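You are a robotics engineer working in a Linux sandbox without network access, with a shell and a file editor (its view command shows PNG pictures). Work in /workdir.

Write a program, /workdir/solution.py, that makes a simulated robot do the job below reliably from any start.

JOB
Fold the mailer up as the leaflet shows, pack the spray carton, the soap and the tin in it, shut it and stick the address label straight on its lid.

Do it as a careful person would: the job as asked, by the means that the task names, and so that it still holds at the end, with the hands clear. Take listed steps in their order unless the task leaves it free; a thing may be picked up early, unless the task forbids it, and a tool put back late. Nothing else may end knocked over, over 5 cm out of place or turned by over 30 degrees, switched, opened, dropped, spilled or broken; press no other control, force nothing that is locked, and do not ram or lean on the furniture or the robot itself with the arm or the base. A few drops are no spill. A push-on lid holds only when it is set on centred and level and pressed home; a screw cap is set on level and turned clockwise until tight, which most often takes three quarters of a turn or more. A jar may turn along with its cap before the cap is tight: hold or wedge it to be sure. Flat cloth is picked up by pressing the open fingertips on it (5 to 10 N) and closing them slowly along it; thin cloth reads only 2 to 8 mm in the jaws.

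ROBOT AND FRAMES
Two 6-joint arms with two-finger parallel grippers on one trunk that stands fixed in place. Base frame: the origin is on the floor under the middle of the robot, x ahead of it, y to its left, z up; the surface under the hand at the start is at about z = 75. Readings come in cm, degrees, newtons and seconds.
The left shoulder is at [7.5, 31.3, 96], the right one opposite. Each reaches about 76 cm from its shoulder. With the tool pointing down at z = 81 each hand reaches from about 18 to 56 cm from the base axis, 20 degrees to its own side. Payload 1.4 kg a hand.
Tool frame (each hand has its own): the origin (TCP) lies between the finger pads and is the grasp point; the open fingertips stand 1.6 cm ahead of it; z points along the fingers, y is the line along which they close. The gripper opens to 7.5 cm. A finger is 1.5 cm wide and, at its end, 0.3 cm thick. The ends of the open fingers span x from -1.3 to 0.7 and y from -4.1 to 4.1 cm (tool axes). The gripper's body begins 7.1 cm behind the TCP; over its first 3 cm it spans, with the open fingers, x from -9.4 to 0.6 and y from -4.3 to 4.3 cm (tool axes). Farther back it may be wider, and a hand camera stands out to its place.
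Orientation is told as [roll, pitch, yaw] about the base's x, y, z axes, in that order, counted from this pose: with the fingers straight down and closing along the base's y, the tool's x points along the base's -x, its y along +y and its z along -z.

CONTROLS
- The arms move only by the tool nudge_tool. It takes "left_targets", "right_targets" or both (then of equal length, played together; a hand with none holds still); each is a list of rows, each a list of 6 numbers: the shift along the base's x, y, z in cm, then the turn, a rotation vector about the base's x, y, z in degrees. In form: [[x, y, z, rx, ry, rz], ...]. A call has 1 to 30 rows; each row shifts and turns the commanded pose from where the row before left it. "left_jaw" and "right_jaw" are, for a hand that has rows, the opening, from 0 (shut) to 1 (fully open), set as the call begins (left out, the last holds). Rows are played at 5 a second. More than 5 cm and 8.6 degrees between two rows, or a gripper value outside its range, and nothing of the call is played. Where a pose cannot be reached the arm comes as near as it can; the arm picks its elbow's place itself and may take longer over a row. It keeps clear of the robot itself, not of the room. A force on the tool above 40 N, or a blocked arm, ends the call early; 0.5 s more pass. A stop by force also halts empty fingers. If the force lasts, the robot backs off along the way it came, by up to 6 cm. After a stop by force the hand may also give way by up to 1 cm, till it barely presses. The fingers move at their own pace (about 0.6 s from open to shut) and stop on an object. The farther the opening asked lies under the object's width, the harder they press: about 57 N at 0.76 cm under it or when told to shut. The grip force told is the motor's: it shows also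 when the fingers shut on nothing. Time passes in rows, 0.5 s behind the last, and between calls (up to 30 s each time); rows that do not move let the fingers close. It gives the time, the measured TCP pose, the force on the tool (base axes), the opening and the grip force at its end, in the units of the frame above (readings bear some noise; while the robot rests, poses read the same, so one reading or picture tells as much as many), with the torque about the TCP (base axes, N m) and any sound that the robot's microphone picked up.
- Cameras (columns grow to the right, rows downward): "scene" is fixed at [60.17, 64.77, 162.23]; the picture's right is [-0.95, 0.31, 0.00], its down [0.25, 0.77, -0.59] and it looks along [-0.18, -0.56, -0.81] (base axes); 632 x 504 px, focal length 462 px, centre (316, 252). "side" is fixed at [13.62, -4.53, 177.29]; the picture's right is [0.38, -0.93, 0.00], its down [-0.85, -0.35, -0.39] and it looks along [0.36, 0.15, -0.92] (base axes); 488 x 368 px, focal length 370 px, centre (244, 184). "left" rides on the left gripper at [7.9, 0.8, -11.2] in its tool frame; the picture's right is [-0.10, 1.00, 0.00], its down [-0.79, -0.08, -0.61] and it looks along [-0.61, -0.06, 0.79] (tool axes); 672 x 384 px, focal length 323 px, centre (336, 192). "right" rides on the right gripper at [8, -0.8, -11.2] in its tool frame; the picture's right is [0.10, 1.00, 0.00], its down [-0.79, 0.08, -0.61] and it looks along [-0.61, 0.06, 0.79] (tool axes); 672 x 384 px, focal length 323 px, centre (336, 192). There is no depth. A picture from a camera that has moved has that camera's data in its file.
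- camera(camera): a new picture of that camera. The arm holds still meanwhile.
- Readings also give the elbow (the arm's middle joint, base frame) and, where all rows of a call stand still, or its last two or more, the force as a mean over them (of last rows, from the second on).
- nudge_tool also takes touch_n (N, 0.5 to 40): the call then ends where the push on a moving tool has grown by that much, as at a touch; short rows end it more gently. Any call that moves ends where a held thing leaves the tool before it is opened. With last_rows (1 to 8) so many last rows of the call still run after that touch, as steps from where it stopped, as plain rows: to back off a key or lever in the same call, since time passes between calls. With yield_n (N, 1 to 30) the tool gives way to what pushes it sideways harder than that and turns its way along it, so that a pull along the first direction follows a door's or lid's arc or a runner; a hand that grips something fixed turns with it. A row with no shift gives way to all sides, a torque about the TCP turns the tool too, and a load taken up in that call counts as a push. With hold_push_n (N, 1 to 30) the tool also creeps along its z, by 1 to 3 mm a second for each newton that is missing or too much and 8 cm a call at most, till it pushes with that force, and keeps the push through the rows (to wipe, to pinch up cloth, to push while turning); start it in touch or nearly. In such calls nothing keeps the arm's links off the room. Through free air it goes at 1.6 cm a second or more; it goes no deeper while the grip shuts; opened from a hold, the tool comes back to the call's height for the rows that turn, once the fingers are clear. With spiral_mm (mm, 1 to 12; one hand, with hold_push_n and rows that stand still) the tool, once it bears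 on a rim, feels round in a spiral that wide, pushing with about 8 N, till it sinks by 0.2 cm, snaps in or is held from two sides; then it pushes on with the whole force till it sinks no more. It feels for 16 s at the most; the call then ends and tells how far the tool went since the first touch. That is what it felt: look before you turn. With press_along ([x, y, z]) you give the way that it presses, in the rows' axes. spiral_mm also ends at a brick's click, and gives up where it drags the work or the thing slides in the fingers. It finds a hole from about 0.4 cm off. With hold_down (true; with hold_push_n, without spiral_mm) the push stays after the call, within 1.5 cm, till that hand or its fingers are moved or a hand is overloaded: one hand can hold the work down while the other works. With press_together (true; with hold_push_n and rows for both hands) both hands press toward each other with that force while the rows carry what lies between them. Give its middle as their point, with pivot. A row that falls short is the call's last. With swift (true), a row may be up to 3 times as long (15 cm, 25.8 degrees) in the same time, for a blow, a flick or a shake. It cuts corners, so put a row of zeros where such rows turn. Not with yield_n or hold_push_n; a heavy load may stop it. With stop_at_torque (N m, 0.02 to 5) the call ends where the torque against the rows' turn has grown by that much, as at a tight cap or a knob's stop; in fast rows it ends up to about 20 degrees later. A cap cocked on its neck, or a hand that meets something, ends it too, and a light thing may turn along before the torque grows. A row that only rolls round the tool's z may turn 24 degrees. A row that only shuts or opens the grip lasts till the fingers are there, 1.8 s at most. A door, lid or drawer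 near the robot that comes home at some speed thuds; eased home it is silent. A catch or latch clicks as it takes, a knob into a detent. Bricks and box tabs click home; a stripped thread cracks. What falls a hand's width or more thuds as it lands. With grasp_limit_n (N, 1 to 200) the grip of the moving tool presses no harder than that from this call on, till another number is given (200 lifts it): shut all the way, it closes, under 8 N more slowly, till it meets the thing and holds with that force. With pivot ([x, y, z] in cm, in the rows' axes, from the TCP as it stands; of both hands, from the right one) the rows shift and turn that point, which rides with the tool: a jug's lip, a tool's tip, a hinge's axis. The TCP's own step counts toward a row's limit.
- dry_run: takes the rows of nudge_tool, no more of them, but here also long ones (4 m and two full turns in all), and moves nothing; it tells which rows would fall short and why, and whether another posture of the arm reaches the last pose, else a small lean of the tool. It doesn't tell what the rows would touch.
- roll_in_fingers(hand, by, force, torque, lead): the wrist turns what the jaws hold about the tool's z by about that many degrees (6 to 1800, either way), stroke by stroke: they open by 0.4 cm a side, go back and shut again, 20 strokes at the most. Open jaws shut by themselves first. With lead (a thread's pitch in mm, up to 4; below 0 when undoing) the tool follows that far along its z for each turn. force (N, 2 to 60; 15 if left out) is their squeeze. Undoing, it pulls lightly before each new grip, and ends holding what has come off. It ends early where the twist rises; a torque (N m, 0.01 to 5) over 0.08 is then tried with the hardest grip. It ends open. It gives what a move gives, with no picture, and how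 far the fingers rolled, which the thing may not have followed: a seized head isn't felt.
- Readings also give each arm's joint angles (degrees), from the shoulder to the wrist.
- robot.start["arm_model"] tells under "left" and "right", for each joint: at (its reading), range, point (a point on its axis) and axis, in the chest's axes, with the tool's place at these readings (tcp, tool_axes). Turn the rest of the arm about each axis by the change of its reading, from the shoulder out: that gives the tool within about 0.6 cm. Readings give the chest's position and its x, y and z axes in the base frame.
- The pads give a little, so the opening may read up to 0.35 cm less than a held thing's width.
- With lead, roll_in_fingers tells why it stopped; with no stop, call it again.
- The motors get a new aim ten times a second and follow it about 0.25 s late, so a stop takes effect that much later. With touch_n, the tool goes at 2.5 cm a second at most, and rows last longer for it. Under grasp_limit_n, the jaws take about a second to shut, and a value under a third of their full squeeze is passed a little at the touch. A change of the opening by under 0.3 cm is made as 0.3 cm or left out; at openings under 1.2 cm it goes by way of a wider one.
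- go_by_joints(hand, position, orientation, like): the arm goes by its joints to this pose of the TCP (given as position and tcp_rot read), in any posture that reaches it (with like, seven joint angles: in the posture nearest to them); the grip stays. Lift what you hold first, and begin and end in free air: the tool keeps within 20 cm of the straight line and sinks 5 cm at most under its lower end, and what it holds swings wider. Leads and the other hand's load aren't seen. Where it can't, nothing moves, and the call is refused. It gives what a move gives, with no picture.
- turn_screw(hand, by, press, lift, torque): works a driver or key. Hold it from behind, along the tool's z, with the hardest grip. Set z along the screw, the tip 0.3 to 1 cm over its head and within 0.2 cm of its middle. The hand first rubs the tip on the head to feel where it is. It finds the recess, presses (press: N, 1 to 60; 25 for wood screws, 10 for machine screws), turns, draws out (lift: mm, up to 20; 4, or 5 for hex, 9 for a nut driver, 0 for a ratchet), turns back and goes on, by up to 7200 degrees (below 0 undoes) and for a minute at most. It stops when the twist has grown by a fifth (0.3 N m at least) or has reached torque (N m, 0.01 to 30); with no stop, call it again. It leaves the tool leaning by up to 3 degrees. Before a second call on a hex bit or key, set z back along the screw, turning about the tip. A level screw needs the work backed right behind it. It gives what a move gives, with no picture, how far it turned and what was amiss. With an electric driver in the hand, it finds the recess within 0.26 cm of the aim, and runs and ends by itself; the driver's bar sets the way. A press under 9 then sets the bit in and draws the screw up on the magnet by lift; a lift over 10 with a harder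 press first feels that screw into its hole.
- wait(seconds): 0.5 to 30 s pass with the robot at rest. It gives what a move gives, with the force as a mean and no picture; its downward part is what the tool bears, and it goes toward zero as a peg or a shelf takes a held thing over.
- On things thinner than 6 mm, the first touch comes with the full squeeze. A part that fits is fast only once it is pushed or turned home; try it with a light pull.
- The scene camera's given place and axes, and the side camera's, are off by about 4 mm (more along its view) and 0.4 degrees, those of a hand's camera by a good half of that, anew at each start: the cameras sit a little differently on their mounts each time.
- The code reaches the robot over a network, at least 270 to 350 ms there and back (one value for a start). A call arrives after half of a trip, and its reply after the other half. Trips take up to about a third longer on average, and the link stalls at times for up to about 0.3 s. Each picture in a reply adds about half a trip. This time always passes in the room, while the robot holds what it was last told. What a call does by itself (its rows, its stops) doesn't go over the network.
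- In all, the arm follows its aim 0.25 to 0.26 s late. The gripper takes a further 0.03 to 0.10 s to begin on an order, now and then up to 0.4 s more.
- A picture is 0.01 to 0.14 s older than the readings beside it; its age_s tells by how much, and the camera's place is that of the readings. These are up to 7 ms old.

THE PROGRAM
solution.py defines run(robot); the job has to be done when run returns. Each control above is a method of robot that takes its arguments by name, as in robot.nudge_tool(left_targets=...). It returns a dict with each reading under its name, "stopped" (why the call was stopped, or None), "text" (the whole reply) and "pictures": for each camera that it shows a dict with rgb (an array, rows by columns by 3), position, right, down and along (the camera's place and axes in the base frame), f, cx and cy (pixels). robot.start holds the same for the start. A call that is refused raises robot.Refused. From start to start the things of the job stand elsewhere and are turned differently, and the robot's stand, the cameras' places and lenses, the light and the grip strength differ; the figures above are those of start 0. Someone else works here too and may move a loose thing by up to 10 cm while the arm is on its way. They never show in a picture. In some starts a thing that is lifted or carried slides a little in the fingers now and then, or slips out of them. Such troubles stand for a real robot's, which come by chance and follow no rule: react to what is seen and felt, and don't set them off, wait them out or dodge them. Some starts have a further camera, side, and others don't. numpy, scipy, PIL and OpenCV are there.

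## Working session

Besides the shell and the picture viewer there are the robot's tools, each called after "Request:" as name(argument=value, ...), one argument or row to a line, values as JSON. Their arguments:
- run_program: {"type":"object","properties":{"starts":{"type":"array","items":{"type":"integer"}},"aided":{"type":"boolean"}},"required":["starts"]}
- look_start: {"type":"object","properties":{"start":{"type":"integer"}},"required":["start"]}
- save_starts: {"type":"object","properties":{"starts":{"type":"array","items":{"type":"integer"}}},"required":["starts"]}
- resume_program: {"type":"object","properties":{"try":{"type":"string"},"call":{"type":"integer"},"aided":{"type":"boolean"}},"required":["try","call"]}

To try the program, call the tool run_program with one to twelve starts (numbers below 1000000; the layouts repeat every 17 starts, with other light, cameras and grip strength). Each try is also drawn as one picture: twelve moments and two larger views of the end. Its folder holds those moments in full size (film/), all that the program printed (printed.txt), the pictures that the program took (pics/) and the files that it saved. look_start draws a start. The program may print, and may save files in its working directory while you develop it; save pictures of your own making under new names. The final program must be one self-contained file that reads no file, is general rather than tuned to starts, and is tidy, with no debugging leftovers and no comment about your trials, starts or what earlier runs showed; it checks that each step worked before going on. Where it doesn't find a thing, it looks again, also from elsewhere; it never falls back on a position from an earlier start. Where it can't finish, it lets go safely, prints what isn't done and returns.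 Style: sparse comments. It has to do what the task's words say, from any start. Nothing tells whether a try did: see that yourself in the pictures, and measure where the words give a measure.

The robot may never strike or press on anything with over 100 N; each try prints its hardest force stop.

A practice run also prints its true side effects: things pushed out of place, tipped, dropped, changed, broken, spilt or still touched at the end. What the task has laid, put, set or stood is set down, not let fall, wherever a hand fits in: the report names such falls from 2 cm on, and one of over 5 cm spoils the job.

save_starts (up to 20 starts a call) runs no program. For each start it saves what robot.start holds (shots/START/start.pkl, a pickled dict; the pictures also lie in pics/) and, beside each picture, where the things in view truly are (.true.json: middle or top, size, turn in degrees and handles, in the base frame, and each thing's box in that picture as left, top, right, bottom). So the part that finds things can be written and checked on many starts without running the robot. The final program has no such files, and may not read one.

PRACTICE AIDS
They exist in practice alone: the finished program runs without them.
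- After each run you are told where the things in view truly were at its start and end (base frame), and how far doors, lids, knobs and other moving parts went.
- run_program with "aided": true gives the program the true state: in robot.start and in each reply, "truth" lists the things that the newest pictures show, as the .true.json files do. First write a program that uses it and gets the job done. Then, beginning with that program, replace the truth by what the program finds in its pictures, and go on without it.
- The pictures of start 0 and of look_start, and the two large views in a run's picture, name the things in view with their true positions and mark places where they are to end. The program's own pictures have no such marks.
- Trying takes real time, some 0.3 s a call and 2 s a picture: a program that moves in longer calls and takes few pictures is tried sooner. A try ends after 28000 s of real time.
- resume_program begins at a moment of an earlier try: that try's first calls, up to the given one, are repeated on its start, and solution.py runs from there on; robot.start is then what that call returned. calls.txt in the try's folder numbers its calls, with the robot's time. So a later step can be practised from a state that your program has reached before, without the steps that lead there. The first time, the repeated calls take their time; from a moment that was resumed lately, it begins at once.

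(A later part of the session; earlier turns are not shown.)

Request:
run_program(
  starts=[77,78,79,80,81,82,83,84],
  aided=true,
)

```text
start 77: the program ran to its end; ended at 1021 s after 586 calls; force stops 0; side effects: none; picture: runs/109_start77/film.png
truly, at the start (base frame, cm): mailer middle [29.5, 7.9, 75.1], turned -80.0 degrees; spray carton middle [58.8, 37.4, 75.9], turned 84.0 degrees; mailer inside top [29.9, 8.0, 75.3], turned -80.0 degrees; soap middle [49.3, -11.7, 75.8], turned -1.0 degrees; tin middle [39.8, 35.5, 75.8], turned -80.0 degrees; address label middle [39.6, -25.0, 82.5], turned -122.0 degrees; mailer right front ear middle [22.7, -5.4, 75.1], turned to -0.0 degrees (shut 90.0, open 0.0); mailer right outer wall middle [31.8, -5.2, 75.1], turned to -0.0 degrees (shut 90.0, open 0.0); mailer right wall top middle [32.4, -8.9, 75.1], turned to 0.0 degrees (shut 90.0, open 0.0); mailer right inner wall middle [33.0, -12.6, 75.1], turned to 0.0 degrees (shut 90.0, open 0.0); mailer right back ear middle [40.4, -2.4, 75.1], turned to 0.0 degrees (shut 90.0, open 0.0); mailer front wall middle [20.6, 6.4, 75.1], turned to 0.0 degrees (shut 90.0, open 0.0); mailer left outer wall middle [27.3, 21.1, 75.1], turned to -0.0 degrees (shut 90.0, open 0.0); mailer left wall top middle [26.7, 24.8, 75.1], turned to 0.0 degrees (shut 90.0, open 0.0); mailer left back ear middle [36.4, 21.3, 75.1], turned to 0.0 degrees (shut 90.0, open 0.0); mailer left front ear middle [18.7, 18.3, 75.1], turned to -0.0 degrees (shut 90.0, open 0.0)
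truly, at the end (base frame, cm): address label middle [40.6, -0.7, 82.0], turned -91.0 degrees; mailer right wall top middle [40.6, -8.2, 82.1], turned to 85.5 degrees (shut 90.0, open 0.0); mailer left wall top middle [40.9, 10.9, 82.1], turned to 88.0 degrees (shut 90.0, open 0.0); label feeder middle [43.2, -27.3, 78.7], turned -122.0 degrees; mailer right front ear middle [37.4, -8.1, 78.5], turned to 89.5 degrees (shut 90.0, open 0.0); mailer left front ear middle [37.7, 10.9, 78.5], turned to 89.6 degrees (shut 90.0, open 0.0); mailer right outer wall middle [40.5, -8.5, 78.6], turned to 89.6 degrees (shut 90.0, open 0.0); mailer right lid wing middle [40.7, -7.4, 79.3], turned to 89.2 degrees (shut 90.0, open 0.0); mailer left outer wall middle [40.9, 11.2, 78.6], turned to 89.6 degrees (shut 90.0, open 0.0); mailer right inner wall middle [40.6, -7.8, 78.7], turned to 93.9 degrees (shut 90.0, open 0.0); mailer left lid wing middle [41.0, 10.1, 79.3], turned to 89.2 degrees (shut 90.0, open 0.0); mailer left inner wall middle [40.8, 10.5, 78.7], turned to 91.4 degrees (shut 90.0, open 0.0); mailer lid middle [40.7, 1.3, 81.8], turned to 91.5 degrees (shut 90.0, open 0.0); mailer front wall middle [35.0, 1.4, 78.6], turned to 89.4 degrees (shut 90.0, open 0.0); mailer tuck flap middle [35.3, 1.4, 78.5], turned to 88.2 degrees (shut 90.0, open 0.0); mailer back wall middle [46.3, 1.2, 78.6], turned to 91.0 degrees (shut 90.0, open 0.0)
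truly, parts that move: mailer right front ear turns from 90 (shut) to 0 (open) degrees: -0 at the start, -2.8 to 172 on the way, 89.5 at the end; mailer right outer wall turns from 90 (shut) to 0 (open) degrees: -0 at the start, -0 to 90.5 on the way, 89.6 at the end; mailer right wall top turns from 90 (shut) to 0 (open) degrees: 0 at the start, 0 to 90.4 on the way, 85.5 at the end; mailer right inner wall turns from 90 (shut) to 0 (open) degrees: 0 at the start, 0 to 134.5 on the way, 93.9 at the end; mailer right back ear turns from 90 (shut) to 0 (open) degrees: 0 at the start, -0.1 to 172 on the way, 89.5 at the end; mailer front wall turns from 90 (shut) to 0 (open) degrees: 0 at the start, 0 to 136 on the way, 89.4 at the end; mailer left outer wall turns from 90 (shut) to 0 (open) degrees: -0 at the start, -0.6 to 90.5 on the way, 89.6 at the end; mailer left wall top turns from 90 (shut) to 0 (open) degrees: 0 at the start, 0 to 97.8 on the way, 88 at the end

start 78: the program ran to its end; ended at 1035 s after 630 calls; force stops 0; side effects: none; picture: runs/109_start78/film.png
truly, at the start (base frame, cm): mailer middle [29.0, 2.5, 75.1], turned -112.0 degrees; spray carton middle [53.5, 31.6, 75.9], turned 167.0 degrees; mailer inside top [29.3, 2.4, 75.3], turned -112.0 degrees; soap middle [21.7, -29.3, 75.8], turned 73.0 degrees; tin middle [26.9, 31.8, 75.8], turned 62.0 degrees; address label middle [36.8, -28.7, 82.5], turned -71.0 degrees; mailer right back ear middle [32.7, -12.0, 75.1], turned to 0.0 degrees (shut 90.0, open 0.0); mailer left outer wall middle [34.0, 14.8, 75.1], turned to -0.0 degrees (shut 90.0, open 0.0); mailer left front ear middle [25.2, 17.0, 75.1], turned to -0.0 degrees (shut 90.0, open 0.0); mailer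 left wall top middle [35.4, 18.4, 75.1], turned to 0.0 degrees (shut 90.0, open 0.0); mailer right outer wall middle [23.9, -9.8, 75.1], turned to -0.0 degrees (shut 90.0, open 0.0); mailer left inner wall middle [36.8, 21.8, 75.1], turned to 0.0 degrees (shut 90.0, open 0.0); mailer right wall top middle [22.5, -13.3, 75.1], turned to 0.0 degrees (shut 90.0, open 0.0); mailer right lid wing middle [41.4, -14.7, 75.1], turned to 0.0 degrees (shut 90.0, open 0.0); mailer back wall middle [37.4, -0.9, 75.1], turned to -0.0 degrees (shut 90.0, open 0.0); mailer right inner wall middle [21.1, -16.7, 75.1], turned to 0.0 degrees (shut 90.0, open 0.0)
truly, at the end (base frame, cm): mailer middle [42.0, 10.1, 75.1], turned -93.0 degrees; spray carton middle [44.8, 12.8, 76.2], turned 89.0 degrees; mailer inside top [42.4, 10.1, 75.3], turned -93.0 degrees; soap middle [21.7, -29.3, 75.8], turned 73.0 degrees; tin middle [40.5, 13.0, 76.1], turned 18.0 degrees; address label middle [36.8, -28.7, 82.5], turned -71.0 degrees; mailer right lid wing middle [47.3, -1.5, 87.5], turned to 0.1 degrees (shut 90.0, open 0.0); mailer right wall top middle [41.4, 0.6, 82.1], turned to 89.2 degrees (shut 90.0, open 0.0); mailer left lid wing middle [48.6, 21.0, 87.5], turned to -1.3 degrees (shut 90.0, open 0.0); mailer left wall top middle [42.5, 19.6, 82.1], turned to 88.9 degrees (shut 90.0, open 0.0); mailer right front ear middle [38.3, 0.8, 78.5], turned to 89.8 degrees (shut 90.0, open 0.0); mailer right outer wall middle [41.4, 0.3, 78.6], turned to 89.6 degrees (shut 90.0, open 0.0); mailer left front ear middle [39.3, 19.8, 78.5], turned to 89.5 degrees (shut 90.0, open 0.0); mailer right inner wall middle [41.5, 1.0, 78.7], turned to 90.2 degrees (shut 90.0, open 0.0); mailer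 left outer wall middle [42.5, 19.9, 78.6], turned to 89.6 degrees (shut 90.0, open 0.0); mailer left inner wall middle [42.5, 19.2, 78.7], turned to 90.5 degrees (shut 90.0, open 0.0)
truly, parts that move: mailer right back ear turns from 90 (shut) to 0 (open) degrees: 0 at the start, -0.1 to 172 on the way, 89.8 at the end; mailer left outer wall turns from 90 (shut) to 0 (open) degrees: -0 at the start, -0 to 90.6 on the way, 89.6 at the end; mailer left front ear turns from 90 (shut) to 0 (open) degrees: -0 at the start, -3.5 to 172 on the way, 89.5 at the end; mailer left wall top turns from 90 (shut) to 0 (open) degrees: 0 at the start, 0 to 97.8 on the way, 88.9 at the end; mailer right outer wall turns from 90 (shut) to 0 (open) degrees: -0 at the start, -0.2 to 90.5 on the way, 89.6 at the end; mailer left inner wall turns from 90 (shut) to 0 (open) degrees: 0 at the start, 0 to 108.9 on the way, 90.5 at the end; mailer right wall top turns from 90 (shut) to 0 (open) degrees: 0 at the start, 0 to 90.9 on the way, 89.2 at the end; mailer right lid wing turns from 90 (shut) to 0 (open) degrees: 0 at the start, 0 to 0.1 on the way, 0.1 at the end

start 79: the program ran to its end; ended at 511 s after 310 calls; force stops 0; side effects: none; picture: runs/109_start79/film.png
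truly, at the start (base frame, cm): mailer middle [29.4, 13.2, 75.1], turned -113.0 degrees; spray carton middle [47.5, 42.4, 75.9], turned -138.0 degrees; mailer inside top [29.7, 13.1, 75.3], turned -113.0 degrees; soap middle [23.1, -21.0, 75.8], turned -171.0 degrees; tin middle [49.0, 27.4, 75.8], turned -150.0 degrees; address label middle [37.8, -31.2, 82.5], turned -90.0 degrees; mailer left wall top middle [36.2, 28.9, 75.1], turned to 0.0 degrees (shut 90.0, open 0.0); mailer left inner wall middle [37.7, 32.3, 75.1], turned to 0.0 degrees (shut 90.0, open 0.0); mailer left outer wall middle [34.7, 25.4, 75.1], turned to -0.0 degrees (shut 90.0, open 0.0); mailer left front ear middle [25.9, 27.8, 75.1], turned to -0.0 degrees (shut 90.0, open 0.0); mailer left back ear middle [42.4, 20.7, 75.1], turned to 0.0 degrees (shut 90.0, open 0.0); mailer right wall top middle [22.6, -2.4, 75.1], turned to 0.0 degrees (shut 90.0, open 0.0); mailer right inner wall middle [21.1, -5.8, 75.1], turned to 0.0 degrees (shut 90.0, open 0.0); mailer right outer wall middle [24.1, 1.0, 75.1], turned to -0.0 degrees (shut 90.0, open 0.0); mailer right back ear middle [32.8, -1.3, 75.1], turned to 0.0 degrees (shut 90.0, open 0.0); mailer left lid wing middle [50.4, 16.4, 75.1], turned to 0.0 degrees (shut 90.0, open 0.0)
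truly, at the end (base frame, cm): mailer middle [40.6, 14.0, 75.1], turned -88.0 degrees; spray carton middle [46.1, 46.4, 75.9], turned -132.0 degrees; mailer inside top [41.0, 14.0, 75.3], turned -88.0 degrees; soap middle [27.8, -21.6, 75.8], turned -176.0 degrees; tin middle [53.2, 35.0, 75.8], turned -141.0 degrees; address label middle [37.8, -31.2, 82.5], turned -90.0 degrees; mailer left back ear middle [46.3, 23.7, 79.3], turned to 90.3 degrees (shut 90.0, open 0.0); mailer right back ear middle [47.0, 4.7, 79.3], turned to 88.9 degrees (shut 90.0, open 0.0); mailer right lid wing middle [55.3, 3.3, 84.1], turned to 0.0 degrees (shut 90.0, open 0.0); mailer left lid wing middle [54.4, 25.8, 84.1], turned to 0.0 degrees (shut 90.0, open 0.0); mailer left front ear middle [36.5, 22.8, 78.8], turned to 100.6 degrees (shut 90.0, open 0.0); mailer right front ear middle [37.2, 4.9, 78.8], turned to 103.2 degrees (shut 90.0, open 0.0); mailer left outer wall middle [40.1, 27.3, 75.2], turned to 0.3 degrees (shut 90.0, open 0.0); mailer right outer wall middle [41.1, 0.7, 75.2], turned to 0.2 degrees (shut 90.0, open 0.0); mailer back wall middle [48.6, 14.3, 77.7], turned to 46.4 degrees (shut 90.0, open 0.0); mailer left wall top middle [39.9, 31.0, 75.2], turned to 1.2 degrees (shut 90.0, open 0.0)
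truly, parts that move: mailer left wall top turns from 90 (shut) to 0 (open) degrees: 0 at the start, 0 to 14 on the way, 1.2 at the end; mailer left inner wall turns from 90 (shut) to 0 (open) degrees: 0 at the start, 0 to 47.1 on the way, 19.7 at the end; mailer left outer wall turns from 90 (shut) to 0 (open) degrees: -0 at the start, -0 to 2 on the way, 0.3 at the end; mailer left front ear turns from 90 (shut) to 0 (open) degrees: -0 at the start, -1.5 to 172 on the way, 100.6 at the end; mailer left back ear turns from 90 (shut) to 0 (open) degrees: 0 at the start, -0.1 to 172 on the way, 90.3 at the end; mailer right wall top turns from 90 (shut) to 0 (open) degrees: 0 at the start, 0 to 16.2 on the way, 3.5 at the end; mailer right inner wall turns from 90 (shut) to 0 (open) degrees: 0 at the start, 0 to 40.2 on the way, 15 at the end; mailer right outer wall turns from 90 (shut) to 0 (open) degrees: -0 at the start, -0.1 to 2.6 on the way, 0.2 at the end

start 80: the program ran to its end; ended at 716 s after 426 calls; force stops 0; side effects: none; picture: runs/109_start80/film.png
truly, at the start (base frame, cm): mailer middle [28.2, 0.6, 75.1], turned -75.0 degrees; spray carton middle [36.5, 25.9, 75.9], turned -23.0 degrees; mailer inside top [28.6, 0.7, 75.3], turned -75.0 degrees; soap middle [49.7, -15.4, 75.8], turned 119.0 degrees; tin middle [35.9, 42.2, 75.8], turned 61.0 degrees; address label middle [35.2, -30.3, 82.5], turned -102.0 degrees; mailer left back ear middle [33.7, 14.5, 75.1], turned to 0.0 degrees (shut 90.0, open 0.0); mailer left outer wall middle [24.8, 13.4, 75.1], turned to -0.0 degrees (shut 90.0, open 0.0); mailer left wall top middle [23.8, 17.1, 75.1], turned to 0.0 degrees (shut 90.0, open 0.0); mailer left inner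 wall middle [22.8, 20.7, 75.1], turned to 0.0 degrees (shut 90.0, open 0.0); mailer right front ear middle [22.6, -13.3, 75.1], turned to -0.0 degrees (shut 90.0, open 0.0); mailer left lid wing middle [42.7, 16.1, 75.1], turned to 0.0 degrees (shut 90.0, open 0.0); mailer right outer wall middle [31.6, -12.3, 75.1], turned to -0.0 degrees (shut 90.0, open 0.0); mailer back wall middle [37.0, 2.9, 75.1], turned to -0.0 degrees (shut 90.0, open 0.0); mailer front wall middle [19.4, -1.8, 75.1], turned to 0.0 degrees (shut 90.0, open 0.0); mailer left front ear middle [16.4, 9.9, 75.1], turned to -0.0 degrees (shut 90.0, open 0.0)
truly, at the end (base frame, cm): mailer middle [42.4, 9.3, 75.1], turned -96.0 degrees; spray carton middle [44.7, 11.6, 76.2], turned -92.0 degrees; mailer inside top [42.8, 9.3, 75.3], turned -96.0 degrees; soap middle [53.7, -17.7, 75.8], turned 115.0 degrees; tin middle [30.9, 41.1, 75.8], turned 45.0 degrees; address label middle [35.2, -30.3, 82.5], turned -102.0 degrees; mailer right lid wing middle [47.2, -2.5, 87.5], turned to 0.1 degrees (shut 90.0, open 0.0); mailer right wall top middle [41.5, -0.1, 82.1], turned to 89.9 degrees (shut 90.0, open 0.0); mailer right outer wall middle [41.4, -0.5, 78.6], turned to 89.6 degrees (shut 90.0, open 0.0); mailer right inner wall middle [41.5, 0.3, 78.7], turned to 89.5 degrees (shut 90.0, open 0.0); mailer tuck flap middle [48.5, 8.7, 96.1], turned to 0.3 degrees (shut 90.0, open 0.0); label feeder middle [39.4, -31.1, 78.7], turned -102.0 degrees; mailer lid middle [48.3, 8.7, 87.5], turned to -0.8 degrees (shut 90.0, open 0.0); mailer left wall top middle [43.4, 18.8, 82.1], turned to 89.4 degrees (shut 90.0, open 0.0); mailer left lid wing middle [49.5, 19.9, 87.5], turned to -0.3 degrees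 (shut 90.0, open 0.0); mailer left front ear middle [40.3, 19.1, 78.5], turned to 89.5 degrees (shut 90.0, open 0.0)
truly, parts that move: mailer left back ear turns from 90 (shut) to 0 (open) degrees: 0 at the start, -0.1 to 172 on the way, 89.5 at the end; mailer left outer wall turns from 90 (shut) to 0 (open) degrees: -0 at the start, -0 to 90.6 on the way, 89.6 at the end; mailer left wall top turns from 90 (shut) to 0 (open) degrees: 0 at the start, 0 to 97.9 on the way, 89.4 at the end; mailer left inner wall turns from 90 (shut) to 0 (open) degrees: 0 at the start, 0 to 109.6 on the way, 90 at the end; mailer right front ear turns from 90 (shut) to 0 (open) degrees: -0 at the start, -1.8 to 172 on the way, 89.6 at the end; mailer left lid wing turns from 90 (shut) to 0 (open) degrees: 0 at the start, -0.3 to 0.1 on the way, -0.3 at the end; mailer right outer wall turns from 90 (shut) to 0 (open) degrees: -0 at the start, -0 to 90.7 on the way, 89.6 at the end; mailer back wall turns from 90 (shut) to 0 (open) degrees: -0 at the start, -0.1 to 92.4 on the way, 89.2 at the end

start 81: the program ran to its end; ended at 997 s after 588 calls; force stops 0; side effects: none; picture: runs/109_start81/film.png
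truly, at the start (base frame, cm): mailer middle [43.5, -3.3, 75.1], turned -96.0 degrees; spray carton middle [43.5, 29.9, 75.9], turned -137.0 degrees; mailer inside top [43.9, -3.3, 75.3], turned -96.0 degrees; soap middle [67.0, -25.2, 75.8], turned 6.0 degrees; tin middle [62.4, 20.8, 75.8], turned 147.0 degrees; address label middle [61.2, -37.2, 82.5], turned -86.0 degrees; mailer left front ear middle [35.7, 9.5, 75.1], turned to -0.0 degrees (shut 90.0, open 0.0); mailer front wall middle [34.4, -2.4, 75.1], turned to 0.0 degrees (shut 90.0, open 0.0); mailer left outer wall middle [44.8, 10.0, 75.1], turned to -0.0 degrees (shut 90.0, open 0.0); mailer left wall top middle [45.1, 13.7, 75.1], turned to 0.0 degrees (shut 90.0, open 0.0); mailer left inner wall middle [45.5, 17.4, 75.1], turned to 0.0 degrees (shut 90.0, open 0.0); mailer right inner wall middle [41.5, -24.0, 75.1], turned to 0.0 degrees (shut 90.0, open 0.0); mailer right front ear middle [33.4, -14.4, 75.1], turned to -0.0 degrees (shut 90.0, open 0.0); mailer right wall top middle [41.8, -20.3, 75.1], turned to 0.0 degrees (shut 90.0, open 0.0); mailer left back ear middle [53.6, 7.8, 75.1], turned to 0.0 degrees (shut 90.0, open 0.0); mailer back wall middle [52.6, -4.2, 75.1], turned to -0.0 degrees (shut 90.0, open 0.0)
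truly, at the end (base frame, cm): address label middle [40.4, -1.4, 82.0], turned -91.0 degrees; mailer left wall top middle [40.7, 10.0, 82.1], turned to 88.0 degrees (shut 90.0, open 0.0); mailer right wall top middle [40.7, -9.1, 82.1], turned to 89.4 degrees (shut 90.0, open 0.0); mailer left outer wall middle [40.7, 10.3, 78.6], turned to 89.6 degrees (shut 90.0, open 0.0); mailer left lid wing middle [40.9, 9.2, 79.3], turned to 89.2 degrees (shut 90.0, open 0.0); mailer right outer wall middle [40.7, -9.4, 78.6], turned to 89.6 degrees (shut 90.0, open 0.0); mailer left inner wall middle [40.7, 9.6, 78.7], turned to 91.4 degrees (shut 90.0, open 0.0); mailer right lid wing middle [40.8, -8.3, 79.3], turned to 89.2 degrees (shut 90.0, open 0.0); mailer right inner wall middle [40.7, -8.7, 78.7], turned to 90.0 degrees (shut 90.0, open 0.0); mailer lid middle [40.7, 0.5, 81.8], turned to 91.5 degrees (shut 90.0, open 0.0); mailer front wall middle [35.0, 0.5, 78.6], turned to 89.4 degrees (shut 90.0, open 0.0); mailer tuck flap middle [35.3, 0.5, 78.5], turned to 88.1 degrees (shut 90.0, open 0.0); mailer back wall middle [46.3, 0.4, 78.6], turned to 90.9 degrees (shut 90.0, open 0.0); label feeder middle [65.5, -36.9, 78.7], turned -86.0 degrees
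truly, parts that move: mailer left front ear turns from 90 (shut) to 0 (open) degrees: -0 at the start, -0.2 to 172 on the way, 89.5 at the end; mailer front wall turns from 90 (shut) to 0 (open) degrees: 0 at the start, 0 to 134.2 on the way, 89.4 at the end; mailer left outer wall turns from 90 (shut) to 0 (open) degrees: -0 at the start, -0 to 90.4 on the way, 89.6 at the end; mailer left wall top turns from 90 (shut) to 0 (open) degrees: 0 at the start, -0.2 to 98.1 on the way, 88 at the end; mailer left inner wall turns from 90 (shut) to 0 (open) degrees: 0 at the start, 0 to 107.4 on the way, 91.4 at the end; mailer right inner wall turns from 90 (shut) to 0 (open) degrees: 0 at the start, 0 to 109.8 on the way, 90 at the end; mailer right front ear turns from 90 (shut) to 0 (open) degrees: -0 at the start, -1.6 to 172 on the way, 89.5 at the end; mailer right wall top turns from 90 (shut) to 0 (open) degrees: 0 at the start, 0 to 98.6 on the way, 89.4 at the end

start 82: the program ran to its end; ended at 563 s after 348 calls; force stops 0; side effects: none; picture: runs/109_start82/film.png
truly, at the start (base frame, cm): mailer middle [37.9, 2.0, 75.1], turned -112.0 degrees; spray carton middle [50.5, 34.7, 75.9], turned 80.0 degrees; mailer inside top [38.3, 1.8, 75.3], turned -112.0 degrees; soap middle [38.9, -32.3, 75.8], turned 63.0 degrees; tin middle [60.3, 27.9, 75.8], turned -60.0 degrees; address label middle [54.1, -31.6, 82.5], turned -74.0 degrees; mailer right wall top middle [31.6, -13.9, 75.1], turned to 0.0 degrees (shut 90.0, open 0.0); mailer right outer wall middle [33.0, -10.4, 75.1], turned to -0.0 degrees (shut 90.0, open 0.0); mailer right inner wall middle [30.2, -17.3, 75.1], turned to 0.0 degrees (shut 90.0, open 0.0);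 mailer left front ear middle [34.1, 16.5, 75.1], turned to -0.0 degrees (shut 90.0, open 0.0); mailer front wall middle [29.5, 5.4, 75.1], turned to 0.0 degrees (shut 90.0, open 0.0); mailer right front ear middle [25.2, -5.8, 75.1], turned to -0.0 degrees (shut 90.0, open 0.0); mailer right back ear middle [41.8, -12.5, 75.1], turned to 0.0 degrees (shut 90.0, open 0.0); mailer left outer wall middle [42.9, 14.3, 75.1], turned to -0.0 degrees (shut 90.0, open 0.0); mailer left wall top middle [44.3, 17.8, 75.1], turned to 0.0 degrees (shut 90.0, open 0.0); mailer left inner wall middle [45.7, 21.3, 75.1], turned to 0.0 degrees (shut 90.0, open 0.0)
truly, at the end (base frame, cm): mailer middle [41.8, 2.6, 75.1], turned -91.0 degrees; spray carton middle [50.5, 34.7, 75.9], turned 80.0 degrees; mailer inside top [42.2, 2.6, 75.3], turned -91.0 degrees; soap middle [38.9, -32.3, 75.8], turned 63.0 degrees; tin middle [56.0, 25.9, 75.8], turned -62.0 degrees; address label middle [54.1, -31.6, 82.5], turned -74.0 degrees; mailer right lid wing middle [47.5, -8.7, 87.5], turned to 0.0 degrees (shut 90.0, open 0.0); mailer right wall top middle [41.7, -6.9, 82.1], turned to 89.6 degrees (shut 90.0, open 0.0); mailer right front ear middle [38.5, -6.9, 78.5], turned to 89.5 degrees (shut 90.0, open 0.0); mailer right outer wall middle [41.7, -7.2, 78.6], turned to 89.6 degrees (shut 90.0, open 0.0); mailer right inner wall middle [41.7, -6.5, 78.7], turned to 89.8 degrees (shut 90.0, open 0.0); mailer left lid wing middle [47.8, 13.8, 87.5], turned to 0.0 degrees (shut 90.0, open 0.0); mailer tuck flap middle [47.8, 2.5, 96.1], turned to -0.0 degrees (shut 90.0, open 0.0); mailer left wall top middle [42.0, 12.1, 82.1], turned to 89.5 degrees (shut 90.0, open 0.0); mailer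 left back ear middle [45.1, 12.1, 78.5], turned to 89.5 degrees (shut 90.0, open 0.0); mailer lid middle [47.7, 2.5, 87.5], turned to 0.0 degrees (shut 90.0, open 0.0)
truly, parts that move: mailer right wall top turns from 90 (shut) to 0 (open) degrees: 0 at the start, 0 to 95.6 on the way, 89.6 at the end; mailer right outer wall turns from 90 (shut) to 0 (open) degrees: -0 at the start, -0 to 90.4 on the way, 89.6 at the end; mailer right inner wall turns from 90 (shut) to 0 (open) degrees: 0 at the start, 0 to 109.2 on the way, 89.8 at the end; mailer left front ear turns from 90 (shut) to 0 (open) degrees: -0 at the start, -0.7 to 172 on the way, 89.5 at the end; mailer front wall turns from 90 (shut) to 0 (open) degrees: 0 at the start, 0 to 134.6 on the way, 87.4 at the end; mailer right front ear turns from 90 (shut) to 0 (open) degrees: -0 at the start, -1.9 to 172 on the way, 89.5 at the end; mailer right back ear turns from 90 (shut) to 0 (open) degrees: 0 at the start, 0 to 172 on the way, 89.5 at the end; mailer left outer wall turns from 90 (shut) to 0 (open) degrees: -0 at the start, -0.2 to 90.4 on the way, 89.6 at the end

start 83: the program ran to its end; ended at 890 s after 532 calls; force stops 0; side effects: order label is still touched; picture: runs/109_start83/film.png
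truly, at the start (base frame, cm): mailer middle [40.2, -4.7, 75.1], turned -125.0 degrees; spray carton middle [35.8, 39.7, 75.9], turned 16.0 degrees; mailer inside top [40.6, -4.9, 75.3], turned -125.0 degrees; soap middle [38.8, -31.3, 75.8], turned -96.0 degrees; tin middle [61.6, 20.6, 75.8], turned -180.0 degrees; address label middle [63.5, -32.9, 82.5], turned -96.0 degrees; mailer right outer wall middle [32.7, -15.6, 75.1], turned to -0.0 degrees (shut 90.0, open 0.0); mailer right wall top middle [30.5, -18.7, 75.1], turned to 0.0 degrees (shut 90.0, open 0.0); mailer right front ear middle [26.0, -9.5, 75.1], turned to -0.0 degrees (shut 90.0, open 0.0); mailer right inner wall middle [28.4, -21.8, 75.1], turned to 0.0 degrees (shut 90.0, open 0.0); mailer right back ear middle [40.8, -19.7, 75.1], turned to 0.0 degrees (shut 90.0, open 0.0); mailer front wall middle [32.8, 0.5, 75.1], turned to 0.0 degrees (shut 90.0, open 0.0); mailer back wall middle [47.7, -9.9, 75.1], turned to -0.0 degrees (shut 90.0, open 0.0); mailer right lid wing middle [48.7, -24.2, 75.1], turned to 0.0 degrees (shut 90.0, open 0.0); mailer left front ear middle [39.7, 10.3, 75.1], turned to -0.0 degrees (shut 90.0, open 0.0); mailer lid middle [55.1, -15.0, 75.1], turned to -0.0 degrees (shut 90.0, open 0.0)
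truly, at the end (base frame, cm): address label middle [41.3, -1.3, 85.6], turned -89.0 degrees; mailer lid middle [41.3, 0.5, 81.8], turned to 91.5 degrees (shut 90.0, open 0.0); mailer front wall middle [35.6, 0.5, 78.6], turned to 89.4 degrees (shut 90.0, open 0.0); mailer tuck flap middle [35.9, 0.5, 78.5], turned to 88.1 degrees (shut 90.0, open 0.0); mailer right wall top middle [41.4, -9.0, 82.1], turned to 88.5 degrees (shut 90.0, open 0.0); mailer right lid wing middle [41.6, -8.2, 79.3], turned to 89.2 degrees (shut 90.0, open 0.0); mailer right inner wall middle [41.4, -8.6, 78.7], turned to 90.9 degrees (shut 90.0, open 0.0); mailer right outer wall middle [41.4, -9.3, 78.6], turned to 89.6 degrees (shut 90.0, open 0.0); mailer left wall top middle [41.1, 10.1, 82.1], turned to 87.6 degrees (shut 90.0, open 0.0); mailer back wall middle [46.9, 0.6, 78.6], turned to 90.9 degrees (shut 90.0, open 0.0); mailer left lid wing middle [41.3, 9.3, 79.3], turned to 89.2 degrees (shut 90.0, open 0.0); mailer left inner wall middle [41.2, 9.7, 78.7], turned to 91.8 degrees (shut 90.0, open 0.0); mailer left outer wall middle [41.1, 10.4, 78.6], turned to 89.6 degrees (shut 90.0, open 0.0)
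truly, parts that move: mailer right outer wall turns from 90 (shut) to 0 (open) degrees: -0 at the start, -0.1 to 90.7 on the way, 89.6 at the end; mailer right wall top turns from 90 (shut) to 0 (open) degrees: 0 at the start, 0 to 96.8 on the way, 88.5 at the end; mailer right front ear turns from 90 (shut) to 0 (open) degrees: -0 at the start, -1.8 to 172 on the way, 89.5 at the end; mailer right inner wall turns from 90 (shut) to 0 (open) degrees: 0 at the start, 0 to 109.2 on the way, 90.9 at the end; mailer right back ear turns from 90 (shut) to 0 (open) degrees: 0 at the start, 0 to 172 on the way, 89.5 at the end; mailer front wall turns from 90 (shut) to 0 (open) degrees: 0 at the start, 0 to 134.5 on the way, 89.4 at the end; mailer back wall turns from 90 (shut) to 0 (open) degrees: -0 at the start, -0 to 92.4 on the way, 90.9 at the end; mailer right lid wing turns from 90 (shut) to 0 (open) degrees: 0 at the start, 0 to 163.3 on the way, 89.2 at the end

start 84: the program ran to its end; ended at 919 s after 541 calls; force stops 0; side effects: none; picture: runs/109_start84/film.png
truly, at the start (base frame, cm): mailer middle [36.9, 9.1, 75.1], turned -91.0 degrees; spray carton middle [30.1, 49.3, 75.9], turned 126.0 degrees; mailer inside top [37.3, 9.0, 75.3], turned -91.0 degrees; soap middle [45.5, -19.0, 75.8], turned -72.0 degrees; tin middle [46.0, 37.8, 75.8], turned 163.0 degrees; address label middle [56.8, -15.0, 82.5], turned -106.0 degrees; mailer right front ear middle [27.9, -2.9, 75.1], turned to -0.0 degrees (shut 90.0, open 0.0); mailer left front ear middle [28.1, 21.1, 75.1], turned to -0.0 degrees (shut 90.0, open 0.0); mailer left wall top middle [37.1, 26.1, 75.1], turned to 0.0 degrees (shut 90.0, open 0.0); mailer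 left outer wall middle [37.0, 22.4, 75.1], turned to -0.0 degrees (shut 90.0, open 0.0); mailer left inner wall middle [37.1, 29.9, 75.1], turned to 0.0 degrees (shut 90.0, open 0.0); mailer right outer wall middle [36.8, -4.2, 75.1], turned to -0.0 degrees (shut 90.0, open 0.0); mailer right wall top middle [36.8, -8.0, 75.1], turned to 0.0 degrees (shut 90.0, open 0.0); mailer right inner wall middle [36.7, -11.8, 75.1], turned to 0.0 degrees (shut 90.0, open 0.0); mailer front wall middle [27.9, 9.1, 75.1], turned to 0.0 degrees (shut 90.0, open 0.0); mailer left back ear middle [46.0, 21.0, 75.1], turned to 0.0 degrees (shut 90.0, open 0.0)
truly, at the end (base frame, cm): address label middle [41.0, -0.9, 82.0], turned -90.0 degrees; mailer right wall top middle [40.7, -8.8, 82.1], turned to 88.0 degrees (shut 90.0, open 0.0); mailer left wall top middle [40.8, 10.2, 82.1], turned to 88.5 degrees (shut 90.0, open 0.0); mailer right front ear middle [37.6, -8.8, 78.5], turned to 89.5 degrees (shut 90.0, open 0.0); mailer right outer wall middle [40.7, -9.2, 78.6], turned to 89.6 degrees (shut 90.0, open 0.0); mailer left front ear middle [37.7, 10.2, 78.5], turned to 89.6 degrees (shut 90.0, open 0.0); mailer right lid wing middle [40.9, -8.1, 79.3], turned to 89.2 degrees (shut 90.0, open 0.0); mailer right inner wall middle [40.7, -8.5, 78.7], turned to 91.4 degrees (shut 90.0, open 0.0); mailer left outer wall middle [40.8, 10.5, 78.6], turned to 89.6 degrees (shut 90.0, open 0.0); mailer left lid wing middle [41.0, 9.4, 79.3], turned to 89.2 degrees (shut 90.0, open 0.0); mailer left inner wall middle [40.8, 9.8, 78.7], turned to 90.9 degrees (shut 90.0, open 0.0); mailer lid middle [40.8, 0.7, 81.8], turned to 91.5 degrees (shut 90.0, open 0.0); mailer front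 wall middle [35.1, 0.7, 78.6], turned to 89.4 degrees (shut 90.0, open 0.0); mailer tuck flap middle [35.4, 0.7, 78.5], turned to 88.2 degrees (shut 90.0, open 0.0); mailer back wall middle [46.4, 0.6, 78.6], turned to 91.0 degrees (shut 90.0, open 0.0); label feeder middle [61.0, -16.2, 78.7], turned -106.0 degrees
truly, parts that move: mailer right front ear turns from 90 (shut) to 0 (open) degrees: -0 at the start, -2 to 172 on the way, 89.5 at the end; mailer left front ear turns from 90 (shut) to 0 (open) degrees: -0 at the start, -2 to 172 on the way, 89.6 at the end; mailer left wall top turns from 90 (shut) to 0 (open) degrees: 0 at the start, 0 to 97.6 on the way, 88.5 at the end; mailer left outer wall turns from 90 (shut) to 0 (open) degrees: -0 at the start, -0 to 90.6 on the way, 89.6 at the end; mailer left inner wall turns from 90 (shut) to 0 (open) degrees: 0 at the start, 0 to 109.6 on the way, 90.9 at the end; mailer right outer wall turns from 90 (shut) to 0 (open) degrees: -0 at the start, -0.1 to 90.5 on the way, 89.6 at the end; mailer right wall top turns from 90 (shut) to 0 (open) degrees: 0 at the start, 0 to 98.5 on the way, 88 at the end; mailer right inner wall turns from 90 (shut) to 0 (open) degrees: 0 at the start, 0 to 110.6 on the way, 91.4 at the end
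```

```bash
cd /workdir; python3 dev/o.py 109 s | cut -c1-260
```

```text
### 109_start77
== end call 586 t 1016 real 1748 | @40.6,1.2,-1
### 109_start78
== EXC call 630 Failed('the soap could not be packed') ['pack:43'] | @42.0,10.1,-3
### 109_start79
== EXC call 310 Unreachable('the right hand cannot reach [47 5 81]') ['bar_walls:143', 'lay_bar:129', 'raise_back:114', 'take_back_ears:103'] | back=46 front=81 lfear=101 @40.6,14.0,2
### 109_start80
== EXC call 426 Failed('the tin would not stay put') ['pack:38', 'pick:20', 'approach:70'] | @42.4,9.3,-6
### 109_start81
== end call 588 t 992 real 1643 | @40.7,0.4,0
### 109_start82
== EXC call 348 Unreachable('the left hand cannot reach [50 35 90]') ['pack:38', 'pick:20', 'approach:66', 'find:66', 'find:60'] | @41.8,2.6,-1
### 109_start83
== EXC call 532 Unreachable('the left hand cannot reach [43 6 91]') ['take_label:46'] | @41.3,0.5,1
### 109_start84
== end call 541 t 914 real 1634 | @40.8,0.7,0
```

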